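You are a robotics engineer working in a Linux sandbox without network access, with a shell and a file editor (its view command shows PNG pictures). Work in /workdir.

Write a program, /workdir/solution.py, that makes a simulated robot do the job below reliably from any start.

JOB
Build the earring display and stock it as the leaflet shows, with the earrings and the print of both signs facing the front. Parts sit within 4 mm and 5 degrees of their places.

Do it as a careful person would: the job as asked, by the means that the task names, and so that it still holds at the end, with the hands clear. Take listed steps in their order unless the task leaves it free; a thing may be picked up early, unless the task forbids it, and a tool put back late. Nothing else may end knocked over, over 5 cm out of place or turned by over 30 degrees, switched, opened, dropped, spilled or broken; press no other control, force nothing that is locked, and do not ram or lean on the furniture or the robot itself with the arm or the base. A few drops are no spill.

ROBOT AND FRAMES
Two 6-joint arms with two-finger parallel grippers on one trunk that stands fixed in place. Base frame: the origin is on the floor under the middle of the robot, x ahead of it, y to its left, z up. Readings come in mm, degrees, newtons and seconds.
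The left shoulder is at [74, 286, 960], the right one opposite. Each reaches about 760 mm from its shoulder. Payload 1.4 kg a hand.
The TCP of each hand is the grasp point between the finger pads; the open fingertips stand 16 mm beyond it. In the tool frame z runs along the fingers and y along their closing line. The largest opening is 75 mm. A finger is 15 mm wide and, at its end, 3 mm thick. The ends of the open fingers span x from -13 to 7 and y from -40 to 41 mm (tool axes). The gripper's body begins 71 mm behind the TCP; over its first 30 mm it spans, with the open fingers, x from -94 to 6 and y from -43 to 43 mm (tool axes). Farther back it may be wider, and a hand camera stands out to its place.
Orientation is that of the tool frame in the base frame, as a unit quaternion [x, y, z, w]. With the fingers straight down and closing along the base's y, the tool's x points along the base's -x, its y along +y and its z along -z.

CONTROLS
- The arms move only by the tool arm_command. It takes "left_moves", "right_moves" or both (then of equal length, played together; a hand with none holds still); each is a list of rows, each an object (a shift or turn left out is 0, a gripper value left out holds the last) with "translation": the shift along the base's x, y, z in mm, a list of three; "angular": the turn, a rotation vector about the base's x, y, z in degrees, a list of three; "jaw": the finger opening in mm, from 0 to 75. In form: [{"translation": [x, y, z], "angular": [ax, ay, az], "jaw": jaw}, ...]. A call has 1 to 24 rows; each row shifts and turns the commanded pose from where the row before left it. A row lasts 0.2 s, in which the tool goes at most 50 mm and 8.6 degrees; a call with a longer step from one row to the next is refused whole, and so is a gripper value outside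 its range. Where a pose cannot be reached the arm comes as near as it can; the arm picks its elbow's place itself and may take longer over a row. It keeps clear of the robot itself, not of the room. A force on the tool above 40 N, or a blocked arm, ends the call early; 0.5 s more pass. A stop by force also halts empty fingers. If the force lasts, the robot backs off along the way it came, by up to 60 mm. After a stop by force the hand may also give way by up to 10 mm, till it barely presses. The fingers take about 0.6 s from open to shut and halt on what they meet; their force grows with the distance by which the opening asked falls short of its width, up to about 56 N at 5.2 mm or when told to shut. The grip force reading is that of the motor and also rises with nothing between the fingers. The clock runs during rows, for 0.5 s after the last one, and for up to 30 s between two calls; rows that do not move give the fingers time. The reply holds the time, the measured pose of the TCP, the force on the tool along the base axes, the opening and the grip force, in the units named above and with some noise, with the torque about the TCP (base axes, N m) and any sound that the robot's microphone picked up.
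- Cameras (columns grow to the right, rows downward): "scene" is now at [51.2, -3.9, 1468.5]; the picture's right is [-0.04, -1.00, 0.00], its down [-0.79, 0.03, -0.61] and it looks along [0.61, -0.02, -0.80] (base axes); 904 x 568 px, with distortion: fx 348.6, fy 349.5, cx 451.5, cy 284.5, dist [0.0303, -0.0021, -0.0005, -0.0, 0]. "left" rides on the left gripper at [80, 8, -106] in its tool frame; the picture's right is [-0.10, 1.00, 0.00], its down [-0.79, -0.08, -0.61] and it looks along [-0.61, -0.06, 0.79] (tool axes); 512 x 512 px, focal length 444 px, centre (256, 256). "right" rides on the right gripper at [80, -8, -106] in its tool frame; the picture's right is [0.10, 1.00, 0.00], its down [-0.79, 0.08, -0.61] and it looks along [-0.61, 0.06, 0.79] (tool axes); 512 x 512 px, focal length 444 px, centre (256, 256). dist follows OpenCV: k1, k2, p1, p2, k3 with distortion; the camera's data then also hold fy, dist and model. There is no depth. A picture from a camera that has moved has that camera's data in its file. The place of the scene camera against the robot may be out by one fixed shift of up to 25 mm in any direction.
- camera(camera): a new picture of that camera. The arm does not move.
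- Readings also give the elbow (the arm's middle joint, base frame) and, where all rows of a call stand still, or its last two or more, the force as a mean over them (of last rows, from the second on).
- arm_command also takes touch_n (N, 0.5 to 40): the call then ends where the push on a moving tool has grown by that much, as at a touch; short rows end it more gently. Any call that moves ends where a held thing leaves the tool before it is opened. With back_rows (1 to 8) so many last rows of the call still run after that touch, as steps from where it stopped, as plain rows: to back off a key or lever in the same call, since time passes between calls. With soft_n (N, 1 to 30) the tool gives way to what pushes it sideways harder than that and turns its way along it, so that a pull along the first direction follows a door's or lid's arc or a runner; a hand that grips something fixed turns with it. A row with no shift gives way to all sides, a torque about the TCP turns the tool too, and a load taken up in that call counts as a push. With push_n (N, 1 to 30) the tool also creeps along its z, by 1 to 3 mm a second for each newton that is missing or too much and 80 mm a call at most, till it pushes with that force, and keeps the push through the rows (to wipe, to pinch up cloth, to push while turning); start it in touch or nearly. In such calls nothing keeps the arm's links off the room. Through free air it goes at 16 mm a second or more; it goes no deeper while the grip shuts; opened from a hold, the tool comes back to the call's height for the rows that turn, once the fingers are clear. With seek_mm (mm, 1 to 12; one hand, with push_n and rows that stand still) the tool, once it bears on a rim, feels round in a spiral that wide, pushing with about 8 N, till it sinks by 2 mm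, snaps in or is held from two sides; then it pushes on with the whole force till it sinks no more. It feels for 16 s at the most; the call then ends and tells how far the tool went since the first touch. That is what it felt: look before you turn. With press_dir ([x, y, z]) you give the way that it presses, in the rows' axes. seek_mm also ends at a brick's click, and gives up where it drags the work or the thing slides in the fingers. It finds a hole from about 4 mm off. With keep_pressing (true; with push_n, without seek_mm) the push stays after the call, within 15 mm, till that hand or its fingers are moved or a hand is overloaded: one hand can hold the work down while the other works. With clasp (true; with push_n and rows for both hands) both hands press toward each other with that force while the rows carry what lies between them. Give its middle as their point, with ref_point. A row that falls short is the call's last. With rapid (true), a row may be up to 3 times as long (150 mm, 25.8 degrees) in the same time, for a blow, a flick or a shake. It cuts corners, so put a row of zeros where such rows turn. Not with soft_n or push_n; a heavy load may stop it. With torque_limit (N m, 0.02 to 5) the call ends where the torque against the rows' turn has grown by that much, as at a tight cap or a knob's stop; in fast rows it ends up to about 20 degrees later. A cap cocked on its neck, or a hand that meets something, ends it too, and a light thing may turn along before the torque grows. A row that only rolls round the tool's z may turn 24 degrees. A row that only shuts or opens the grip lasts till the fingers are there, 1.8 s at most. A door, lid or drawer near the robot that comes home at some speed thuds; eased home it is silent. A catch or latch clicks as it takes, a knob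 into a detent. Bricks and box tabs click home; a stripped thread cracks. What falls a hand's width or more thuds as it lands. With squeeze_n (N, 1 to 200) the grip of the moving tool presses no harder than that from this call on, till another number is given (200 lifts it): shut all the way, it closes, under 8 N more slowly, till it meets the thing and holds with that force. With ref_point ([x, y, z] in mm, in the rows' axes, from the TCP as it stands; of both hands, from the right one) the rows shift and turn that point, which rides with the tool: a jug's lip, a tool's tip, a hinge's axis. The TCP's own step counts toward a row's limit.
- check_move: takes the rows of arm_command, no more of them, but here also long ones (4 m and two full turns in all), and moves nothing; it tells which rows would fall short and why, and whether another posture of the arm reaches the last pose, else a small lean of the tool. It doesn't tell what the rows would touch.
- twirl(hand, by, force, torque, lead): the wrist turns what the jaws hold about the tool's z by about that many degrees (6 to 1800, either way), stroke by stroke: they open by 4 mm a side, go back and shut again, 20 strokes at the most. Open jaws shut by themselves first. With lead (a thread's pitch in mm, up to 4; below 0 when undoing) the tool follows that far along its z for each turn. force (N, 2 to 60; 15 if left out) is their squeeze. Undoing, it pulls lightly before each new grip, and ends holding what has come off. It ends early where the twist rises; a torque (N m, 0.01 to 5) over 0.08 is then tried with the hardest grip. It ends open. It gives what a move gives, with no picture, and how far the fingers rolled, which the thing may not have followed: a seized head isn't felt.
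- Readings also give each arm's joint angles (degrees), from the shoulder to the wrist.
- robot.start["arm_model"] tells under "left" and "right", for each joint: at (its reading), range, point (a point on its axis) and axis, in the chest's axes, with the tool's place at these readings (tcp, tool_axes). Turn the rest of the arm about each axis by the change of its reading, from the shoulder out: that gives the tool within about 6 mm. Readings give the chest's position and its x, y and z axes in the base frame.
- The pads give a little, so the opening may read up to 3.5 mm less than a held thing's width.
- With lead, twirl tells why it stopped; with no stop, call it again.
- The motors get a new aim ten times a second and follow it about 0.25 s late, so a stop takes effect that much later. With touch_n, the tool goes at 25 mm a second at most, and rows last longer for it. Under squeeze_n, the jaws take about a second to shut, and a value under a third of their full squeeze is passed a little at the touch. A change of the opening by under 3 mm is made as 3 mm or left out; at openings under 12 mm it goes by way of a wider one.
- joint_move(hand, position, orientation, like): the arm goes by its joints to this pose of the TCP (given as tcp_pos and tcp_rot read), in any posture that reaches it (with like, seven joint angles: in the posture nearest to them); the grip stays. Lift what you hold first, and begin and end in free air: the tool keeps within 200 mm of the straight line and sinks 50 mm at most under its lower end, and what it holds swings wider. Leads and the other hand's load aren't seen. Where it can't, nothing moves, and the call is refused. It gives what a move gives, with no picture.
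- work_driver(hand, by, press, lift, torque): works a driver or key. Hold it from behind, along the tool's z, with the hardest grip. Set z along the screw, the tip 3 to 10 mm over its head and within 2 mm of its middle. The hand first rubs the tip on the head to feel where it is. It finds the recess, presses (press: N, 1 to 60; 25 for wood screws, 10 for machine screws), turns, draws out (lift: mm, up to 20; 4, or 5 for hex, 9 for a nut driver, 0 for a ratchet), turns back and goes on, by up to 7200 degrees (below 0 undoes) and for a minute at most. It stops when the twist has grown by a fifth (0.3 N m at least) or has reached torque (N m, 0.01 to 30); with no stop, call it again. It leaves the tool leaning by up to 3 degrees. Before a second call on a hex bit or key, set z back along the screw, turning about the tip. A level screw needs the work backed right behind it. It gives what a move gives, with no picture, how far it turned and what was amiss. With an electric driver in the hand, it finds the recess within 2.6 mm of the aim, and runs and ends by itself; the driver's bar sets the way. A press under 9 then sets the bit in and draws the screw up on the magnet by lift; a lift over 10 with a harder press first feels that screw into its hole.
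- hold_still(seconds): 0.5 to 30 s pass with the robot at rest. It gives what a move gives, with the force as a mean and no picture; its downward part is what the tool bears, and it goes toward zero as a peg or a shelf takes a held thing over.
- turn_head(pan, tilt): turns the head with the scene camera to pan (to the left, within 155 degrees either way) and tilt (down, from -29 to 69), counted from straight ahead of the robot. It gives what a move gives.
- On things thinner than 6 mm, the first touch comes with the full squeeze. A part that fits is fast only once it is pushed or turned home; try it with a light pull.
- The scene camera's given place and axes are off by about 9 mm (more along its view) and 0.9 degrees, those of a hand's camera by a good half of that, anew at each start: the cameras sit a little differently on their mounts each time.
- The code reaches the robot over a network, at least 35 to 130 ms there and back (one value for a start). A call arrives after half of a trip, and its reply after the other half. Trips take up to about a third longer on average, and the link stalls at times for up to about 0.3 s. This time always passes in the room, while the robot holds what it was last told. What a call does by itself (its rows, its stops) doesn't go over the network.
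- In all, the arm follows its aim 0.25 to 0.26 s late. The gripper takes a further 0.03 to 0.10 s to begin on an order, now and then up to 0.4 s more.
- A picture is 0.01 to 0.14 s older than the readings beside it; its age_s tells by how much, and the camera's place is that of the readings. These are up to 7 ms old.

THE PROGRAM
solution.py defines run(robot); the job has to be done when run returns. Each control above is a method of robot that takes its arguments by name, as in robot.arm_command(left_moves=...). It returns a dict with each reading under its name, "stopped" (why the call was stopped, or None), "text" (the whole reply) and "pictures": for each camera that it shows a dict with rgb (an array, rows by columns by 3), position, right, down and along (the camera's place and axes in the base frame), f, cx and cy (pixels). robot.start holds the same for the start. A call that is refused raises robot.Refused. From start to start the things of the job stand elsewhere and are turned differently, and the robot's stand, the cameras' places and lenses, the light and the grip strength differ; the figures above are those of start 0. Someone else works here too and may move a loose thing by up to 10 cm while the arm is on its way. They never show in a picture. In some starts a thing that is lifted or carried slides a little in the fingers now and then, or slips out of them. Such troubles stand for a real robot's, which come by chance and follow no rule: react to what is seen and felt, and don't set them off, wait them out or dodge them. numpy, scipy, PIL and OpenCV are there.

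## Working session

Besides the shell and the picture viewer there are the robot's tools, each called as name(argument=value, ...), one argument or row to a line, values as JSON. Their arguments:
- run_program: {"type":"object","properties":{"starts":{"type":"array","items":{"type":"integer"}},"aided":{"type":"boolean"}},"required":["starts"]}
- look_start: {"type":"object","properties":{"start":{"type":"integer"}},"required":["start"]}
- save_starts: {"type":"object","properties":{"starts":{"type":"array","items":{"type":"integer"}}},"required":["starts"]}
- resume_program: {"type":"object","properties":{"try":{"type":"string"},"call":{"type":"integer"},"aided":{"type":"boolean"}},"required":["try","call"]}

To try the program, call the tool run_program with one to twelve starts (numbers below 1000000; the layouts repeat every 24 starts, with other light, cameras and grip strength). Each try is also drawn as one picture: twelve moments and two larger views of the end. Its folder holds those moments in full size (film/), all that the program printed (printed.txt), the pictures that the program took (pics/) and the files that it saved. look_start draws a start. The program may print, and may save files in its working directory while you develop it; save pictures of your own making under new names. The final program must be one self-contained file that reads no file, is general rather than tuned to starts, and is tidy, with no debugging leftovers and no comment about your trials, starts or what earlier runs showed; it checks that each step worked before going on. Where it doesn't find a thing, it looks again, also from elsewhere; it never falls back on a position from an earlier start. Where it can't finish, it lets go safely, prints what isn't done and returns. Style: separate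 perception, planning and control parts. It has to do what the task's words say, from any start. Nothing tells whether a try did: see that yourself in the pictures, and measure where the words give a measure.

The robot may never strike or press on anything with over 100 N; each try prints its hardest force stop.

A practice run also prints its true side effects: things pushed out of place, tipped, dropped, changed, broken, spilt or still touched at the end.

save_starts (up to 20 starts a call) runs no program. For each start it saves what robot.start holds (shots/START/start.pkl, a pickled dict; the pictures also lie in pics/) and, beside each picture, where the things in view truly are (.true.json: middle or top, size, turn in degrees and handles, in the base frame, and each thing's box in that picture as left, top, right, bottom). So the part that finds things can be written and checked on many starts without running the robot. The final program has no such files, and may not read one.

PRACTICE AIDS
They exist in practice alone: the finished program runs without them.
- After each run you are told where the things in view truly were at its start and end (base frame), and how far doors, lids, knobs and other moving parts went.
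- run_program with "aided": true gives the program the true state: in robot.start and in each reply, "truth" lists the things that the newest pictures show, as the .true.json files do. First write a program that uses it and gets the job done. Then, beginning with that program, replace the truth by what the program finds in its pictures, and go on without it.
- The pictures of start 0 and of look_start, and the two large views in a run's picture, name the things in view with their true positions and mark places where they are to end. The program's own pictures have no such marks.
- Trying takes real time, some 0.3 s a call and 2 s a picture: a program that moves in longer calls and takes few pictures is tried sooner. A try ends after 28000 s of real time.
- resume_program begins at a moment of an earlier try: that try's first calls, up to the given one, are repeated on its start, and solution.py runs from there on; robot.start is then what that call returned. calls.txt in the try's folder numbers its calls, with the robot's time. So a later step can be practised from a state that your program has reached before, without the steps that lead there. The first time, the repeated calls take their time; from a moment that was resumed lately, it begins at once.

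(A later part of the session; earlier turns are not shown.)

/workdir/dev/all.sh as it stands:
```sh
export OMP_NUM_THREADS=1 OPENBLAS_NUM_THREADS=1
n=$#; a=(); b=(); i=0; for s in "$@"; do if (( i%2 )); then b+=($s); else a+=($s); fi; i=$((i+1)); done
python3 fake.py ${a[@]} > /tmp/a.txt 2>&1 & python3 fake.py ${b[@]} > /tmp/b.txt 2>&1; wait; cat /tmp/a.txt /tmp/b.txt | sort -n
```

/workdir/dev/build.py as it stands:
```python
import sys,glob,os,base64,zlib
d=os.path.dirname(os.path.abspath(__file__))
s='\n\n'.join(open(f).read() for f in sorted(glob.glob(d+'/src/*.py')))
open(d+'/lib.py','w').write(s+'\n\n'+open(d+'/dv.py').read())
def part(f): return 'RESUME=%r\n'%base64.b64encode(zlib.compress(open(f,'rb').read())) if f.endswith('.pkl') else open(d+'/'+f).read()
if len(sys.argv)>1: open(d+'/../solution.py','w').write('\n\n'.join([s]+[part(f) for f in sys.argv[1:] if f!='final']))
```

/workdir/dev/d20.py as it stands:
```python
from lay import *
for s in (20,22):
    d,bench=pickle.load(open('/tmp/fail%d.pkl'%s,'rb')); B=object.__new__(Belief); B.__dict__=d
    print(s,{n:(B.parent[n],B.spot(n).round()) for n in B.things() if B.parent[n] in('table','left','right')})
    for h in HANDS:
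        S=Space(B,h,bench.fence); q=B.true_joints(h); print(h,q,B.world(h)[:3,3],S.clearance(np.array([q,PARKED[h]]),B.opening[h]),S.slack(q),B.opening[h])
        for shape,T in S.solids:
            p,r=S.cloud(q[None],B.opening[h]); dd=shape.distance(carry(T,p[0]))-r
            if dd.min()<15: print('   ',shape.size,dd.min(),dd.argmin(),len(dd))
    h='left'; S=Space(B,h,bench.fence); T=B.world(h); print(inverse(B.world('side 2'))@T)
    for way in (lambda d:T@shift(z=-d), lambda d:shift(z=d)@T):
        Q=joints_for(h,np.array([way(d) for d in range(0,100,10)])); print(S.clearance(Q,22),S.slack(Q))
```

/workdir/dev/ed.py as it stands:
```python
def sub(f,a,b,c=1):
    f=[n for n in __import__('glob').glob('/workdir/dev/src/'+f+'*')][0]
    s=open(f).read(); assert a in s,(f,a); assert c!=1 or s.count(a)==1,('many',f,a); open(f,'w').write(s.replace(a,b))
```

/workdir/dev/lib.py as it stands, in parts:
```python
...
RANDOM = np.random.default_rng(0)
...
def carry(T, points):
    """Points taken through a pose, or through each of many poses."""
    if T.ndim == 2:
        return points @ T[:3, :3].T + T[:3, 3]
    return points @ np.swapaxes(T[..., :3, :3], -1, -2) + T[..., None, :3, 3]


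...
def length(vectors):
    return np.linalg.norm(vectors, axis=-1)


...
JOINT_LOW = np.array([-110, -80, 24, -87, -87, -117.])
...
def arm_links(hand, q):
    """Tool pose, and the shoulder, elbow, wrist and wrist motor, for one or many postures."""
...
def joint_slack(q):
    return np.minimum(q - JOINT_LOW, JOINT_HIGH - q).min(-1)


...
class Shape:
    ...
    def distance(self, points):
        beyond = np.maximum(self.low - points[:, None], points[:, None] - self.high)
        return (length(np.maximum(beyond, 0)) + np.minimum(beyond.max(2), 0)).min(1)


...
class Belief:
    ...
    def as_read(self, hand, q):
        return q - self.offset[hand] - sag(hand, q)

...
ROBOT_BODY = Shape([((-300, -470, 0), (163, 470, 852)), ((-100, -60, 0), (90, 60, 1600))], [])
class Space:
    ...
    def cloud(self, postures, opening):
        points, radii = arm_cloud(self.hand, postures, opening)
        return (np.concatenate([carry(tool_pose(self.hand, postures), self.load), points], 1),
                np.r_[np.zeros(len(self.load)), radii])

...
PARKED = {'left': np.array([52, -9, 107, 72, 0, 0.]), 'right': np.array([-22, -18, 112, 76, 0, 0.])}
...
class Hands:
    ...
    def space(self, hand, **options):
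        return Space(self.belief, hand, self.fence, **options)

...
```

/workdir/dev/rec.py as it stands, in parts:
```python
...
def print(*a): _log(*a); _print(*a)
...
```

```bash
cd /workdir/dev; cat src/d_vision.py src/e_survey.py
```

```text
# ======================================================================================
# Perception: fitting the models' edges to a picture
# ======================================================================================

class View:
    """What a camera takes in from where it is believed to be; the picture may be still to come."""

    def __init__(self, belief, camera, rgb=None, focal=FOCAL, centre=(255.5, 255.5), size=(PIXELS, PIXELS)):
        self.camera, self.frame = camera, f'{camera} camera'
        self.focal, self.centre, self.size = focal, np.array(centre), np.array(size)
        self.image = None if rgb is None else cv2.GaussianBlur(rgb.astype(np.float32), (0, 0), .6)
        self.mask = self.robot_mask(belief)

    def project(self, points):
        return points[..., :2] / np.maximum(points[..., 2:], 4) * self.focal + self.centre

    def robot_mask(self, belief):
        """Where the robot's own arms are in the way."""
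        mask = np.zeros(self.size[::-1], np.uint8)
        for hand in HANDS:
            to_camera = belief.relative(hand, self.frame)
            doubt = belief.spread(hand, self.frame)[:3].max()
            for hull in hand_hulls(belief.opening[hand]):
                points = carry(to_camera, hull)
                if points[:, 2].min() > 0 or hand == self.camera:
                    outline = cv2.convexHull(self.project(points).astype(np.int32))
                    margin = 4 + min(25, 1.5 * doubt * self.focal / max(points[:, 2].mean(), 60))
                    cv2.fillConvexPoly(mask, outline, 1)
                    cv2.polylines(mask, [outline], True, 1, int(2 * margin))
            if hand != self.camera:
                links, radii = arm_balls(hand, belief.true_joints(hand))
                centres = np.vstack([carry(to_camera, HAND_BALLS[:, :3]), carry(inverse(belief.world(self.frame)), links)])
                for centre, radius in zip(centres, np.r_[HAND_BALLS[:, 3], radii] + min(doubt, 15)):
                    if centre[2] > radius:
                        cv2.circle(mask, self.project(centre).astype(int), int(radius * self.focal / centre[2]), 1, -1)
        return mask > 0

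    def shows(self, points):
        pixels = self.project(points)
        inside = (points[:, 2] > 20) & (pixels > 4).all(1) & (pixels < self.size - 5).all(1)
        inside[inside] = ~self.mask[tuple(pixels[inside, ::-1].astype(int).T)]
        return inside


class Dots:
    """Dots on model edges as some views should show them, and how each moves across its edge with the state."""

    def __init__(self, pieces):
        """A piece: view, owner, pose in the camera, its sensitivity, points, tangents, ways to the bright side, edges."""
        columns = []
        for number, (view, owner, T, sensitivity, points, tangents, bright, edges) in enumerate(pieces):
            seen = carry(T, points)
            pixels = view.project(seen)
            along = view.project(carry(T, points + .1 * tangents)) - pixels
            normal = along[:, ::-1] * (-1, 1) / length(along)[:, None]
            polarity = np.sign(((view.project(carry(T, points + .1 * bright)) - pixels) * normal).sum(1))
            scale = view.focal / seen[:, 2:]
            by_shift = np.c_[normal, -(normal * seen[:, :2]).sum(1) / seen[:, 2]] * scale @ T[:3, :3]
            by_state = np.c_[by_shift, np.cross(points, by_shift) * RAD] @ sensitivity
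            columns.append((np.full(len(points), view.camera), np.full(len(points), owner), pixels, normal, polarity,
                            by_state, scale[:, 0], edges + 1000 * number))
        self.views = list(dict.fromkeys(piece[0] for piece in pieces))
        self.camera, self.owner, self.pixels, self.normal, self.polarity, self.by_state, scale, edges = \
            (np.concatenate(column) for column in zip(*columns))
        _, self.edge, counts = np.unique(edges, return_inverse=True, return_counts=True)
        self.fellows = counts[self.edge]
        self.vote = np.minimum(1, np.sqrt(4 / self.fellows))
        self.weight = 1 / (.35 ** 2 + (.1 * scale) ** 2) / np.maximum(1, self.fellows / 3)

    def peaks(self, reach):
        shown = [(view, self.camera == view.camera) for view in self.views]
        found = [edge_peaks(view.image, self.pixels[own], self.normal[own], self.polarity[own], reach)
                 for view, own in shown if own.any()]
        return [np.concatenate(column) for column in zip(*found)]


def dots_of_things(belief, views, names):
    pieces = []
    for view in views:
        to_things = {name: belief.relative(view.frame, name) for name in belief.things()}
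        for name in names:
            shape, T = shape_of(name), inverse(to_things[name])
            to_eye = to_things[name][:3, 3] - shape.points
            to_eye /= length(to_eye)[:, None]
            facing, other_facing = (to_eye * shape.face).sum(1), (to_eye * shape.other_face).sum(1)
            crease = (facing > 0) & (other_facing > 0)
            on_top = shape.face[:, 2] > .5
            chosen = np.flatnonzero((np.maximum(facing, other_facing) > .03) & (on_top | ~crease)
                                    & (np.abs((to_eye * shape.tangent).sum(1)) < .97)
                                    & view.shows(carry(T, shape.points)))
            for other, to_other in to_things.items():
                lifted = shape.points[chosen] + .2 * (shape.face[chosen] + shape.other_face[chosen])
                hidden = shape_of(other).hides(to_other[:3, 3], carry(to_other @ T, lifted))
                chosen = chosen[~hidden]
            shaded = (facing > 0) & on_top & (crease | shape.rim)
            pieces.append((view, name, T, belief.sensitivity(name, view.frame), shape.points[chosen],
                           shape.tangent[chosen], -(shape.other_face * shaded[:, None])[chosen], shape.edge[chosen]))
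    return Dots(pieces)


FINGER_OUTLINE = np.array([[6.8, 25.2, -55.4], [6.6, 7.5, -12.6], [6.5, 2.65, 15], [5.6, .2, 15],
                           [-5.4, -.2, 13.7], [-32.4, .9, -16]])


def dots_of_fingers(belief, view):
    """The outline of the camera's own dark fingers against the table."""
    hand, pieces = view.camera, []
    edges = np.repeat(np.arange(5), (14, 10, 2, 3, 14))
    along = np.concatenate([np.linspace(0, 1, count + 2)[1:-1] for count in np.bincount(edges)])
    T = belief.relative(hand, view.frame)
    for outline, way in zip(finger_pair(FINGER_OUTLINE, belief.opening[hand]), (1, -1)):
        tangents = np.diff(outline, axis=0)[edges]
        points = outline[edges] + along[:, None] * tangents
        tangents /= length(tangents)[:, None]
        outward = way * np.cross(points - inverse(T)[:3, 3], tangents)
        chosen = (np.abs(view.project(carry(T, points)) - view.centre) < view.size / 2 - 5).all(1)
        pieces.append((view, hand, T, belief.sensitivity(hand, view.frame), points[chosen], tangents[chosen],
                       (outward / length(outward)[:, None])[chosen], edges[chosen]))
    return Dots(pieces)


def edge_peaks(image, pixels, normal, polarity, reach):
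    """The strongest picture edges along each dot's normal: offsets in pixels and strengths from 0 to 1."""
    steps = np.arange(-reach - 1, reach + 1.01, .5)
    line = pixels[:, None] + normal[:, None] * steps[:, None]
    aside = (normal[:, ::-1] * (-1, 1))[:, None]
    profile = np.mean([cv2.remap(image, (line + k * aside).astype(np.float32), None, cv2.INTER_LINEAR,
                                 borderMode=cv2.BORDER_REPLICATE) for k in (-2, -.7, .7, 2)], axis=0)
    rise, colour = profile[:, 2:] - profile[:, :-2], profile[:, 1:-1]
    light, light_rise = colour.mean(2), rise.mean(2)
    hue_rise = rise - colour * (light_rise / (light + 1))[..., None]
    slope = np.sqrt(light_rise ** 2 + 2 * (hue_rise ** 2).sum(2))
    before, here, after = slope[:, :-2], slope[:, 1:-1], slope[:, 2:]
    peak = (here >= after) & (here > before) & (light_rise[:, 1:-1] * polarity[:, None] >= 0)
    clearness = (here / (light[:, 1:-1] + 40)) ** 2
    strength = peak * clearness / (clearness + .045 ** 2)
    offset = steps[2:-2] + peak * .25 * (after - before) / np.maximum(2 * here - after - before, 1e-6)
    # The camera's tone curve draws an edge toward its dark side.
    contrast = np.pad((light[:, 4:] - light[:, :-4]) / (light[:, 4:] + light[:, :-4] + 20), ((0, 0), (1, 1)), 'edge')
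    offset += .31 * contrast + .12 * np.tanh(10 * contrast)
    best = np.argsort(-strength, axis=1)[:, :3 + reach // 8]
    return np.take_along_axis(offset, best, 1), np.take_along_axis(strength, best, 1)


def search_change(moves, spots, offset, strength, beam=120):
    """The change of state that puts most dots on picture edges.

    A beam search: one dot after another is paired with each picture edge near it, or with none.
    Each pairing narrows the guess, and guesses are ranked by how well all dots could still fit.
    """
    some = np.argsort(RANDOM.exponential(size=len(moves)) / spots.vote)[:220]
    moves, offset, strength = moves[some], offset[some].astype(np.float32), strength[some].astype(np.float32)
    sizes, ways = np.linalg.eigh(moves.T @ moves / len(moves))
    ways = ways.T[-np.clip((sizes > .15 ** 2).sum(), 1, 16):]
    moves = (moves @ ways.T).astype(np.float32)
    pairs = (moves[:, :, None] * moves[:, None]).reshape(len(moves), -1)
    mean, cov = np.zeros((1, len(ways)), np.float32), np.eye(len(ways), dtype=np.float32)[None]
    # A dot is a good one to pair if its neighbours on the same edge see picture edges at the same offsets.
    alike = np.exp(-.5 * (offset[:, None, :, None] - offset[None, :, None]) ** 2 / 2) * strength[None, :, None]
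    fellows = spots.edge[some][:, None] == spots.edge[some]
    backing = strength * (alike.max(3) * fellows[..., None]).sum(1) / (1 + fellows.sum(1))[:, None]
    fresh = np.ones(len(moves))
    for _ in range(2 * len(ways) + 4):
        variance = cov.reshape(len(cov), -1) @ pairs.T
        appeal = np.sqrt(variance[:20].mean(0)) * backing.max(1) * fresh
        k = appeal.argmax()
        if variance[:20, k].mean() < .5:
            break
        fresh[fellows[k]] *= .5
        fresh[k] = 0
        spread = variance[:, k] + .5
        gain = cov @ moves[k] / spread[:, None]
        miss = offset[k] - (mean @ moves[k])[:, None]
        guess, peak = np.nonzero((miss ** 2 < 12 * spread[:, None]) & (strength[k] > .15) & (spread[:, None] > 1.2))
        narrowed = cov - gain[:, :, None] * gain[:, None] * spread[:, None, None]
        mean = np.concatenate([mean, mean[guess] + gain[guess] * miss[guess, peak][:, None]])
        cov = np.concatenate([cov, narrowed[guess]])
        variance = (cov.reshape(len(cov), -1) @ pairs.T).clip(0)[..., None] + 1
        fit = strength * np.exp(-.5 * (offset - (mean @ moves.T)[..., None]) ** 2 / variance) / variance ** .25
        merit = fit.max(2).mean(1) - .002 * (mean ** 2).sum(1)
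        best = np.argsort(-merit)[:beam]
        mean, cov = mean[best], cov[best]
    return mean[0] @ ways


class Fit:
    """The belief corrected by pictures, and for each thing how many of its dots lie on picture edges."""

    def __init__(self, belief, dots_in):
        self.belief, self.found, self.expected, self.surprise = belief, {}, {}, 0
        root = belief.cov_root()
        state, trial = np.zeros(root.shape[1]), belief
        for narrowing in (1, .15, 0):
            spots = dots_in(trial)
            if len(spots.owner) < 6:
                return
            moves = spots.by_state @ root
            doubt = narrowing * np.percentile(length(moves), 80)
            offset, strength = spots.peaks(int(np.clip(3 + 3 * doubt, 4, 120)))
            step = narrowing * search_change(narrowing * moves, spots, offset, strength) if doubt > .8 else 0 * state
            for blur in (1.5, 1, .7, .7):
                miss = offset - (moves @ step)[:, None]
                trust = strength * np.exp(-.5 * (miss / blur) ** 2)
                miss, trust = miss[np.arange(len(miss)), trust.argmax(1)], trust.max(1)
                # An edge that shows only here and there is more likely chance.
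                weight = spots.weight * trust * np.minimum(1, 2 * np.bincount(spots.edge, trust)[spots.edge] / spots.fellows)
                information = moves.T * weight @ moves + np.eye(len(state))
                step = step + np.linalg.solve(information, moves.T @ (weight * miss) - state - step)
            state = state + step
            trial = belief.changed(root @ state)
        trial.cov = root @ np.linalg.solve(information, root.T)
        self.belief, self.spots, self.trust, self.surprise = trial, spots, trust, length(state)
        for name in set(spots.owner):
            votes = spots.vote * (spots.owner == name)
            self.found[name], self.expected[name] = votes @ trust, votes.sum()

    def share(self, name=None):
        """The part of the expected dots that was found, of one thing or of all."""
        names = [name] if name else self.found
        return sum(self.found.get(n, 0) for n in names) / (2 + sum(self.expected.get(n, 0) for n in names))

    def merit(self):
        shares = [self.share(name) for name in self.found if self.expected[name] > 12]
        return (2 * self.share() + min(shares, default=self.share())) / 3


def best_fit(belief, views, names, loose=(), plausible=lambda belief: True):
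    """Fits the named things; if they match poorly, the loose poses are given more and more freedom."""
    best = None
    for freedom in (0, 1, 2.5, 0, 2.5):
        trial = belief.copy()
        for name in loose:
            if belief.parent[name] in HANDS:
                trial.allow_slip(name, 1.5 * freedom)
            else:
                trial.loosen(name, freedom * (lying(1.5, .6) if belief.parent[name] == 'table' else TOOL_SPREAD))
        fit = Fit(trial, lambda guess: dots_of_things(guess, views, names))
        if not plausible(fit.belief):
            fit.found.clear()
        if best is None or fit.merit() > best.merit() + .03:
            best = fit
        if best.merit() > .64:
            break
    return best


def upright(belief, card, lean=0):
    """A card's pose in its shelf; it may lean to the front by an angle."""
    depth = SLOT_DEPTH['card']
    place = shift(np.sign(belief.local[card][0, 3]) * CARD_X, 0, SHAPES['shelf'].size[2] - depth)
    return place @ turn_about(depth / 2 * Z, X, lean)


def card_lean(belief, views, card):
    """How far a card leans to the front in its slot, which the belief takes in.  None if the pictures do not tell."""
    results, spread = [], [.7, .3, .3, .7, .2, .5]
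    for lean in np.linspace(-CARD_LEAN, CARD_LEAN, 7):
        trial = belief.copy()
        trial.put(card, belief.parent[card], upright(belief, card, lean), spread)
        fit = Fit(trial, lambda guess: dots_of_things(guess, views, [card]))
        results.append((fit.share() - .01 * fit.surprise ** 2, gap(upright(belief, card), fit.belief.local[card])[3]))
    share, lean = max(results)
    if share < max([.35] + [rival for rival, other in results if abs(other - lean) > 3.2]) + .1:
        return None
    belief.put(card, belief.parent[card], upright(belief, card, lean), spread)
    return lean
# ======================================================================================
# Perception: surveying the table with the scene camera
# ======================================================================================

GRAIN = 2.
MAP_CORNER, MAP_SHAPE = np.array([900., 700.]), (350, 700)
LOOSE_THINGS = ['card rest', 'side rest', 'base', *SHELVES]
IN_REST = {'side': [.3, .6, .1, .1, .6, .2], 'other': [.6, .3, .1, 1.5, .1, .4]}


def map_places(cells):
    return MAP_CORNER - GRAIN * cells


def map_cells(points):
    return (MAP_CORNER - points[..., :2]) / GRAIN


def loose_shelves(belief):
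    return [name for name in SHELVES if belief.parent[name] == 'table']


def stencil(kind):
    """A filter that answers to a thing seen from above: to its dark slots, or to a rest's dark outline."""
    shape = SHAPES[kind]
    steps = GRAIN * np.arange(-(length(shape.size) // (2 * GRAIN) + 8), length(shape.size) // (2 * GRAIN) + 9)

    def box(x, y, width, depth, grown=0):
        across, along = (np.clip((size / 2 + grown - np.abs(steps + middle)) / GRAIN + .5, 0, 1)
                         for middle, size in ((x, width), (y, depth)))
        return np.outer(across, along)

    whole = (0, 0, *shape.size[:2])
    if kind in SLOTS:
        dark = sum(box(*slot) / np.sqrt(box(*slot).sum()) for slot in SLOTS[kind])
        light = box(*whole, -3) - sum(box(*slot, 4) for slot in SLOTS[kind]).clip(0, 1)
        return (dark / dark.sum() - 1.5 * light / light.sum()).astype(np.float32)
    dark, light = box(*whole) - box(*whole, -10), box(*whole, 12) - box(*whole)
    return (dark / dark.sum() - light / light.sum()).astype(np.float32)


class Survey:
    """One picture of the scene camera, and a map of the table made from it."""

    def __init__(self, belief, picture):
        self.belief = belief
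        head = pose(picture['position'], np.c_[picture['right'], picture['down'], picture['along']])
        head[:3, :3] = Rotation.from_matrix(head[:3, :3]).as_matrix()
        belief.loosen('scene camera', SCENE_SPREAD * min(.3, .05 + length(gap(belief.local['head'], head)[3:]) / 60))
        belief.local['head'] = head
        focal, centre, rgb = picture['f'], (picture['cx'], picture['cy']), np.ascontiguousarray(picture['rgb'])
        lens, plain = (np.array([[focal, 0, centre[0]], [0, fy, centre[1]], [0, 0, 1]]) for fy in (picture.get('fy', focal), focal))
        rgb = cv2.undistort(rgb, lens, np.array(picture.get('dist', np.zeros(5)), float), None, plain)
        self.view = View(belief, 'scene', rgb, focal, centre, rgb.shape[1::-1])

    def colours_at(self, points):
        pixels = self.view.project(carry(inverse(self.belief.world(self.view.frame)), points))
        return cv2.remap(self.view.image, pixels.astype(np.float32), None, cv2.INTER_LINEAR, borderMode=cv2.BORDER_REPLICATE)

    def from_above(self, height):
        """The logarithm of each colour, mapped for a plane at a height over the table."""
        places = map_places(np.moveaxis(np.indices(MAP_SHAPE), 0, -1))
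        return np.log(15 + self.colours_at(np.dstack([places, np.full(MAP_SHAPE, self.belief.world('table')[2, 3] + height)])))

    def proposals(self, kind, count=8):
        """The spots that look most like a kind of thing."""
        light = self.from_above(SHAPES[kind].size[2] * (1 if kind in SLOTS else .5))[..., 1]
        if kind in SLOTS:
            feature = cv2.morphologyEx(light, cv2.MORPH_BLACKHAT, np.ones((7, 7), np.uint8)).clip(0, .35)
        else:
            feature = (np.percentile(light, 75) - light).clip(.35, .9).astype(np.float32)
        pattern = cv2.GaussianBlur(stencil(kind), (0, 0), .8)
        yaws = np.arange(0, 360 if kind == 'base' else 180, 2.5)
        middle = (len(pattern) - 1) / 2
        turned = (cv2.warpAffine(pattern, cv2.getRotationMatrix2D((middle, middle), yaw, 1), pattern.shape) for yaw in yaws)
        scores = np.array([cv2.filter2D(feature, -1, kernel, borderType=cv2.BORDER_REPLICATE) for kernel in turned])
        best, spots = scores.max(0), []
        for _ in range(count):
            cell = np.array(np.unravel_index(best.argmax(), MAP_SHAPE))
            spots.append(np.r_[map_places(cell), yaws[scores[:, cell[0], cell[1]].argmax()]])
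            cv2.circle(best, cell[::-1].tolist(), 12, -9., -1)
        return spots

    def fit(self, belief, name):
        names = belief.family(name)
        return Fit(belief, lambda guess: dots_of_things(guess, [self.view], names))

    def in_place(self, name):
        """Whether a thing still is about where it was last seen."""
        trial = self.belief.copy()
        trial.loosen(name, lying(2, .7))
        return self.fit(trial, name).share() > .45

    def search(self, name, others):
        """Looks for a thing all over the table, where none of the others is."""
        belief, kind, trials = self.belief, kind_of(name), []
        spots = [spot for spot in self.proposals(kind, 12)
                 if all(apart(name, spot, other, belief.spot(other)) > -8 for other in others)]
        for spot, spin in itertools.product(spots[:2], {'shelf': [0], 'card rest': [0, 90, 180, 270]}.get(kind, [0, 180])):
            trial = belief.copy()
            trial.sighted(name, spot + (0, 0, spin), self.view.frame)
            trial.loosen(name, lying(6, 3) * (kind not in SLOTS))
            for part, rest, place in SUPPLY:
                if rest == name and part not in trial.parent:
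                    trial.put(part, rest, place, IN_REST.get(kind_of(part), IN_REST['other']))
            trials.append(trial)
        if name in belief.parent and belief.riders(name):
            trials.append(belief.copy())
            trials[-1].loosen(name, lying(45, 4))
        best = max((self.fit(trial, name) for trial in trials), key=Fit.share, default=None)
        self.note(name, best, spots)
        if best is None or best.share() < .42:
            return False
        belief.adopt(best.belief)
        belief.loosen(name, lying(2, .7))
        return True

    def note(self, *args):
        pass

    def locate(self):
        """Brings the places of all that lies on the table up to date, and tells what was not found."""
        lying_about = [name for name in LOOSE_THINGS if self.belief.parent.get(name, 'table') == 'table']
        found = [name for name in lying_about if name in self.belief.parent and self.in_place(name)]
        for name in lying_about:
            if name not in found and self.search(name, found):
                found.append(name)
        return [name for name in lying_about if name not in found]

    def card_colours(self):
        """The two greenest cards are teal, the two reddest pink."""
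        face = grid(np.arange(-22, 23, 4), (-1,), np.arange(24, 57, 4))
        colours = self.colours_at(np.array([carry(self.belief.world(card), face) for card in CARDS]))
        redness = np.median(np.log((colours[..., 0] + 15) / (colours[..., 1] + 15)), axis=1)
        return {CARDS[k]: colour for k, colour in zip(redness.argsort(), ('teal', 'teal', 'white', 'white', 'pink', 'pink'))}

    def bench(self):
        belief, logs = self.belief, self.from_above(0)
        points = np.vstack([carry(belief.world(name), grid(*shape_of(name).bounds.T)) for name in belief.things()])
        (front, right, _), (back, left, _) = points.min(0), points.max(0)
        (first_row, first), (_, last) = map_cells(np.array([[front + 15, left], [front, right]])).clip(0, None).astype(int)
        # The light drops most at the lower rim of the table's front edge.
        light = np.median(logs.mean(2)[first_row:, first:last], axis=1)
        edge = map_places(first_row + 3 + (light[:-6] - light[6:]).argmax())[0] + 12
        smooth = cv2.GaussianBlur(logs, (0, 0), 1)
        busy = np.hypot(*np.gradient(smooth, axis=(0, 1))).max(2) > .045
        for name in loose_shelves(belief):
            outline = map_cells(carry(belief.world(name), shape_of(name).footprint() * (1.15, 2.1, 1)))
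            busy &= cv2.fillConvexPoly(np.ones(MAP_SHAPE, np.uint8), outline[:, ::-1].astype(np.int32), 0) > 0
        (far_row, beside), (near_row, _) = map_cells(np.array([[back - 30, left + 25], [edge + 15, 0]])).clip(0, None).astype(int)
        left += 25 + GRAIN * np.argmax(np.r_[busy[far_row:near_row, beside::-1].sum(0) > 3, True])
        return Bench(min(edge, front), back, left, right, belief.world('table')[2, 3], busy)


class Bench:
    """The patch of table that the job's things take up.  All that lies beyond it is to be left alone."""

    def __init__(self, front, back, left, right, top, busy):
        self.front, self.left, self.right = front, left, right
        self.free = GRAIN * cv2.distanceTransform((~busy).astype(np.uint8), cv2.DIST_L2, 3)
        self.fence = Shape([((back + 25, -2000, 0), (2000, 2000, 2000)), ((290, -2000, 0), (2000, right - 105, 1300)),
                            ((330, self.left, 0), (2000, 2000, top + 90))], [])

    def beyond_front(self, points):
        return self.front - points[..., 0]

    def room(self, points):
        """How far points are from the end of the bare table."""
        rows, columns = np.moveaxis(map_cells(points).astype(int).clip(0, np.subtract(MAP_SHAPE, 1)), -1, 0)
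        return np.min([self.free[rows, columns] - 2, -self.beyond_front(points),
                       self.left - points[..., 1], points[..., 1] - self.right], axis=0)
```

```bash
cd /workdir/dev; cat >> d20.py <<'E'
        for k in (3,5):
            p,r=S.cloud(Q[k][None],22)
            for shape,T2 in S.solids:
                dd=shape.distance(carry(T2,p[0]))-r
                if dd.min()<8: print('   ',k,shape.size,dd.min(),dd.argmin(),len(dd),p[0][dd.argmin()])
E
python3 d20.py | tail -7
```

```text
 [ -0.64   0.     0.77 -11.01]
 [ -0.77   0.    -0.64  89.81]
 [  0.     0.     0.     1.  ]]
[  8.     8.     5.62  -1.08  -7.36 -12.3  -15.45 -16.74 -17.93 -16.7 ] [11.89 12.25 12.38 12.28 11.93 11.34 10.47  9.31  7.8   5.85]
    3 [ 463.  940. 1600.] 7.23250748344924 305 310 [ 149.23   53.98 1066.18]
    5 [ 463.  940. 1600.] -0.2045514840771716 305 310 [ 141.8    53.58 1070.76]
[ 8.    8.   10.66  6.63  2.75  0.68  1.49  3.85  7.57 12.39] [ 11.89   9.76   7.13   3.74  -1.16 -11.39 -12.62 -13.93 -15.32 -16.81]
```

```bash
cd /workdir/dev; python3 - <<'E'
from ed import sub
sub('g_c',"""PARKED = {'left': np.array([52, -9, 107, 72, 0, 0.]), 'right': np.array([-22, -18, 112, 76, 0, 0.])}
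""","")
sub('b_m',"""MOUNT = {""","""PARKED = {'left': np.array([52, -9, 107, 72, 0, 0.]), 'right': np.array([-22, -18, 112, 76, 0, 0.])}
MOUNT = {""")
sub('f_p',"""        return joint_slack(self.belief.as_read(self.hand, postures))
""","""        \"\"\"By how many degrees the joints are from their limits, and the elbow from the robot's neck.\"\"\"
        elbow = np.abs(arm_links(self.hand, postures)[2][..., :2])
        to_neck = length((elbow - ROBOT_BODY.high[1, :2]).clip(0)) - 55
        return np.minimum(joint_slack(self.belief.as_read(self.hand, postures)), to_neck / 4)
""")
sub('f_p',"""        q[2] = max(q[2], JOINT_LOW[2] + 6)
""","""        q[2] = max(q[2], JOINT_LOW[2] + 6)
        if attempt > 16 and attempt % 6 < 2:
            q = branch[-1] + RANDOM.uniform(0, .6, 6) ** 2 * (PARKED[space.hand] - branch[-1])
""")
sub('f_p',"for attempt in range(120):","for attempt in range(160):")
sub('f_p',"for margin in (28, 18, 9):","for margin in (28, 18, 10, 6):")
E
python3 build.py; time bash all.sh 20 22 2 12
```

```text
2 [430  35 -90] PARK RIMl41 RIMr23 RIMl13 si:l3 si:l3 sh:l6 sh:l4 sh:l5 ca:r5 ca:r5 ca:r3 Dca:r1 STAGE ca:r2 ca:l3 ca:r3 ca:r3 pr:r2 he:r7 PUSHr9 Sca:l1 Sca:r1 Sca:r1 Sca:l1 Sca:l1 Sca:l1 3 3 3 2 2 2 t56
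12 [415  80 267] PARK RIMl23 RIMl31 si:l3 si:l3 sh:l4 sh:l4 sh:l5 ca:r6 ca:r5 ca:r5 Dca:r1 STAGE ca:r2 ca:l3 ca:r3 ca:r3 pr:r2 he:r6 PUSHr9 Sca:l1 Sca:l1 Sca:l1 Sca:l1 Sca:l1 Sca:l1 3 3 2 2 2 2 t53
20 [370 -85 -87] PARK RIMr22 si:l3 si:l2 sh:l4 sh:l4 sh:l5 ca:r3 ca:r3 ca:r3 ca:r4 ca:r2 Dca:r1 ca:r3 pr:r3 he:r5 PUSHr15 Sca:r1 Sca:r1 Sca:r1 Sca:r0 Sca:r1 Sca:r1 3 3 2 2 2 2 t62
22 [385 -85 -81] PARK PARK PARK RIMr19 si:l4 si:l2 sh:l4 sh:l4 sh:l5 ca:r4 ca:r3 ca:r2 ca:r3 ca:r2 Dca:r1 ca:r3 pr:r3 he:r7 PUSHr15 Sca:r1 Sca:r1 Sca:r1 Sca:r0 Sca:r1 Sca:r1 3 3 2 2 2 2 t64
real	1m58.053s
user	3m50.886s
sys	0m2.177s
```

```bash
cd /workdir/dev; python3 build.py dv.py rec.py; cat tl.py cl2.py; ls ../runs | tail -3
```

```text
from lib import *
import glob
run=glob.glob('../runs/%s*'%sys.argv[1])[0]; kinds=sys.argv[2].split(','); a,b=(int(x) for x in sys.argv[3:5]) if len(sys.argv)>3 else (0,1e9)
last=None
for n,name,kw,r in pickle.load(open(run+'/log.pkl','rb')):
    if not a<=n<=b: continue
    if name=='camera' and r.get('truth') is not None: print(n,kw['camera'],[(k,t['centre'],t['yaw'],t['tilt']) for k,t in truth_list(r['truth']) if k in kinds])
    elif name=='arm_command': print(n,[(h[0],len(kw[h+'_moves']),r[h+'_tcp_pos'],r[h+'_force']) for h in HANDS if h+'_moves' in kw],r['text'][r['text'].find('sound'):][:80] if 'sound' in r['text'] else '')
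from lib import *
import glob
run=glob.glob('../runs/%s*'%sys.argv[1])[0]
L=pickle.load(open(run+'/log.pkl','rb')); H={}; t=0; base=None
for n,name,kw,r in L:
    t=r.get('time',t)
    if r.get('truth') is not None and name=='camera':
        T=truth_list(r['truth'])
        for k,c in T:
            if k=='base': base=c
            if k=='card' and c['centre'][2]>800:
                z=c['centre'][2]; lev=int(round((z-813)/42)); p=carry(inverse(flat((*base['centre'][:2],base['yaw']))),np.array(c['centre'],float))
                if abs(z-813-42*lev)>2 or abs(abs(p[0])-37)>6 or lev>2 or abs(p[1]-SIDE_Y-TENON_Y[lev])>8: continue
                h=H.setdefault('BMT'[lev]+'LR'[int(p[0]>0)],[]); v='%d%s'%(c['tilt'],'b' if p[1]-SIDE_Y-TENON_Y[lev]>0.3 and c['tilt']>1 else '')
                if h and h[-1][0]==v: h[-1][2]=t
                else: h.append([v,t,t])
for k,h in H.items(): print(k,' '.join('%s[%d-%d]'%tuple(x) for x in h))
022_start13
023_start13
024_start13
```

run_program(
  starts=[13],
  aided=true,
)

```text
start 13: the program ran to its end; ended at 2147 s after 1385 calls; force stops 0; side effects: none; picture: runs/025_start13/film.png
truly, at the start (base frame, mm): display base middle [489.0, -98.0, 750.0], turned -89.0 degrees; stepped side middle [671.0, 199.0, 851.0], turned -116.0 degrees; stepped side middle [636.0, 127.0, 851.0], turned -116.0 degrees; display shelf middle [332.0, 155.0, 746.0], turned -98.0 degrees; display shelf middle [480.0, 220.0, 746.0], turned -78.0 degrees; display shelf middle [344.0, -65.0, 746.0], turned -93.0 degrees; pink earring card middle [444.0, -361.0, 774.0], turned -91.0 degrees; teal earring card middle [375.0, -273.0, 774.0], turned -91.0 degrees; white earring card middle [442.0, -448.0, 774.0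], turned -91.0 degrees; pink earring card middle [372.0, -447.0, 774.0], turned -91.0 degrees; teal earring card middle [445.0, -274.0, 774.0], turned -91.0 degrees; white earring card middle [374.0, -360.0, 774.0], turned -91.0 degrees; header sign middle [585.0, -363.0, 766.0], turned -91.0 degrees; price sign middle [515.0, -362.0, 765.0], turned -91.0 degrees; card rest middle [480.0, -362.0, 749.0], turned -91.0 degrees
truly, at the end (base frame, mm): display base middle [399.0, -46.0, 750.0], turned -96.0 degrees; stepped side middle [426.0, 37.0, 855.0], turned -96.0 degrees; stepped side middle [408.0, -132.0, 855.0], turned -96.0 degrees; display shelf middle [449.0, -51.0, 870.0], turned 84.0 degrees; display shelf middle [366.0, -42.0, 786.0], turned -96.0 degrees; display shelf middle [407.0, -47.0, 828.0], turned 84.0 degrees; pink earring card middle [370.0, -6.0, 813.0], turned -96.0 degrees; teal earring card middle [453.0, -15.0, 897.0], turned -96.0 degrees; white earring card middle [410.0, -10.0, 855.0], turned -96.0 degrees; pink earring card middle [403.0, -83.0, 855.0], turned -96.0 degrees; teal earring card middle [360.0, -79.0, 813.0], turned -96.0 degrees; white earring card middle [442.0, -88.0, 897.0], turned -96.0 degrees; header sign middle [478.0, -55.0, 958.0], turned -96.0 degrees; price sign middle [320.0, -37.0, 769.0], turned -97.0 degrees; candle lid middle [400.0, 435.0, 748.0], turned -90.0 degrees; candle lid middle [400.0, 520.0, 748.0], turned -90.0 degrees
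truly, parts that move: floor fan vanes turns from 0 (shut) to 180 (open) degrees: 0 at the start, 0 to 0 on the way, 0 at the end
Setback: the shelf 2 does not go home.
Setback: the card 6 does not go home.
Setback: the header is not seen over its place.
Setback: the header does not sit right.
Setback: some cards keep leaning.
```

```bash
cd /workdir/dev; wc ../runs/025*/say.txt; cut -c1-170 ../runs/025*/say.txt | awk '/shelf 2 |card 6|header|Setback|LEANS|STAND/{f=1} {print}' | sed -n '1,400p' | grep -n -E "INSTALL|Setback|LEANS|STAND|PARK|RIM|DRAW|PUSH|BAD|end" | head -80; python3 cl2.py 025
```

```text
  480  3185 29770 ../runs/025_start13/say.txt
10:22 PARK shelf 1 [333.8,-63.2,87.2] [390.,280.,-75.] left 2.42
13:45 PARK shelf 3 [320.1,160.3,82.3] [300.,235.,-90.] left 1.99
16:68 RIM left 16 16 [-101.8,-37.3,27.8] [-0.,0.2,-1.]
22:92 INSTALL side 2 left 2.52 1 [0.,15.4,70.3] [-0.,0.6,-0.8]
32:128 INSTALL side 1 left 2.26 1 [0.,15.4,70.3] [-0.,0.6,-0.8]
41:160 INSTALL shelf 2 left 3.96 -1 [-2.1,0.,17.7] [0.1,0.,-1.]
55:Setback: the shelf 2 does not go home.
66:251 INSTALL shelf 1 left 4.10 -1 [-2.1,0.,17.7] [0.1,0.,-1.]
79:298 INSTALL shelf 3 left 4.85 -1 [-6.1,0.,18.1] [0.4,0.,-0.9]
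90:336 INSTALL card 2 right 2.76 1 [2.1,0.,61.7] [-0.1,-0.,-1.]
99:371 INSTALL card 1 right 3.29 1 [4.1,0.,62.1] [-0.3,-0.,-1.]
108:404 INSTALL card 3 right 2.76 1 [0.,0.,61.] [0.,0.,-1.]
128:472 INSTALL card 6 right 3.14 1 [0.,0.,61.] [0.,0.,-1.]
158:Setback: the card 6 does not go home.
192:681 INSTALL card 4 right 2.38 1 [0.,0.,61.] [0.,0.,-1.]
201:715 DRAW card 5 right 1.02 [0.,0.,61.] [0.,0.,-1.]
204:734 INSTALL card 5 right 2.43 1 [0.,0.,61.] [0.,0.,-1.]
215:774 INSTALL price right 2.61 1 [0.,0.,43.] [0.,0.,-1.]
229:829 INSTALL header right 5.19 1 [6.1,0.,40.1] [-0.4,-0.,-0.9]
233:850   look 0.62 s3.1 header=0.75/96 side 1=0.67/92 side 2=0.23/50 BAD
235:Setback: the header is not seen over its place.
249:Setback: the header does not sit right.
250:901 INSTALL header right 4.88 1 [7.9,0.,39.9] [-0.5,-0.,-0.8]
275:986 PUSH right 6 6 [6.1,-129.5,23.1] [-0.4,-0.,-0.9]
277:1000 LEANS [5.7, 5.8, 6.3, 5.6, 5.5, 6.3] ['/6', '/6', '/6', '/6', '/6', '/6']
278:1000 STAND card 1 right 1.07 1 [2.1,-16.2,67.5] [-0.1,0.1,-1.]
285:1014 STAND card 2 right 0.72 1 [0.,-16.1,66.9] [0.,0.1,-1.]
292:1026 STAND card 6 right 0.61 1 [0.,-16.1,66.9] [0.,0.1,-1.]
301:1040 STAND card 3 right 0.54 1 [0.,-16.1,66.9] [0.,0.1,-1.]
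312:1056 STAND card 5 right 0.63 1 [0.,-16.1,66.9] [0.,0.1,-1.]
319:1068 STAND card 4 right 0.55 1 [0.,-16.1,66.9] [0.,0.1,-1.]
328:1086 LEANS [6.3, -2.4, 0.7, -2.7, -2.3, -4.7] ['/6', '/3', '/0', '/3', '/3', '/6']
329:1086 STAND card 1 right 1.19 1 [2.1,-16.2,67.5] [-0.1,0.1,-1.]
338:1101 STAND card 6 left 2.35 -1 [0.,11.9,66.9] [0.,0.1,-1.]
345:1119 LEANS [-3.9, 7.3, 6.6, 6.3, 6.7, 6.8] ['/6', '/6', '/6', '/6', '/6', '/6']
346:1119 STAND card 2 right 0.86 1 [0.,-16.1,66.9] [0.,0.1,-1.]
353:1133 STAND card 1 left 3.46 -1 [0.,7.9,65.7] [0.,0.4,-0.9]
360:1149 STAND card 6 right 0.63 1 [0.,-16.1,66.9] [0.,0.1,-1.]
367:1164 STAND card 3 right 0.55 1 [0.,-16.1,66.9] [0.,0.1,-1.]
376:1180 STAND card 4 right 0.56 1 [0.,-16.1,66.9] [0.,0.1,-1.]
383:1192 STAND card 5 right 0.63 1 [0.,-16.1,66.9] [0.,0.1,-1.]
390:1212 LEANS [6.9, None, -5.3, -5.6, -1.8, 0.7] ['/6', '/6', '/6', '/6', '/3', '/0']
391:1212 STAND card 1 right 1.22 1 [2.1,-16.2,67.5] [-0.1,0.1,-1.]
398:1227 STAND card 2 right 3.05 -1 [0.,9.9,66.4] [0.,0.3,-1.]
TR 0[469-469] 6[474-1244] 6b[1248-1266] 6[1270-1402] 2b[1408-1408] 3b[1414-1592] 6[1600-1619] 6b[1625-1840] 6[1846-1945] 0[1952-1952] 6b[1955-2079] 4b[2084-2084] 1[2088-2147]
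TL 0[521-521] 1[526-555] 0[558-1244] 6b[1248-1266] 6[1270-1382] 2[1387-1387] 1[1394-1402] 6[1408-1541] 0[1547-1547] 6b[1550-1651] 6[1654-1817] 6b[1824-1922] 5[1925-1925] 6[1939-2055] 3b[2062-2147]
MR 0[613-613] 6[618-1244] 6b[1248-1266] 6[1270-1445] 1[1452-1458] 0[1464-1592] 6[1600-1708] 0[1717-1717] 2b[1719-1719] 6b[1726-1863] 6[1868-1970] 0[1977-1982] 6[1989-2104] 3b[2113-2147]
ML 0[909-909] 6[914-1244] 6b[1248-1266] 6[1270-1422] 1[1427-1427] 6b[1430-1580] 2[1586-1592] 6[1600-1686] 2b[1693-1693] 0[1700-2147]
BR 1[953-953] 6[957-1494] 0[1500-1500] 3b[1503-1592] 6[1600-1735] 6b[1742-1884] 6[1890-1997] 1[2004-2055] 0[2062-2147]
BL 1[1038-1038] 6[1043-1473] 3b[1479-1592] 6[1600-1757] 3b[1763-2147]
```

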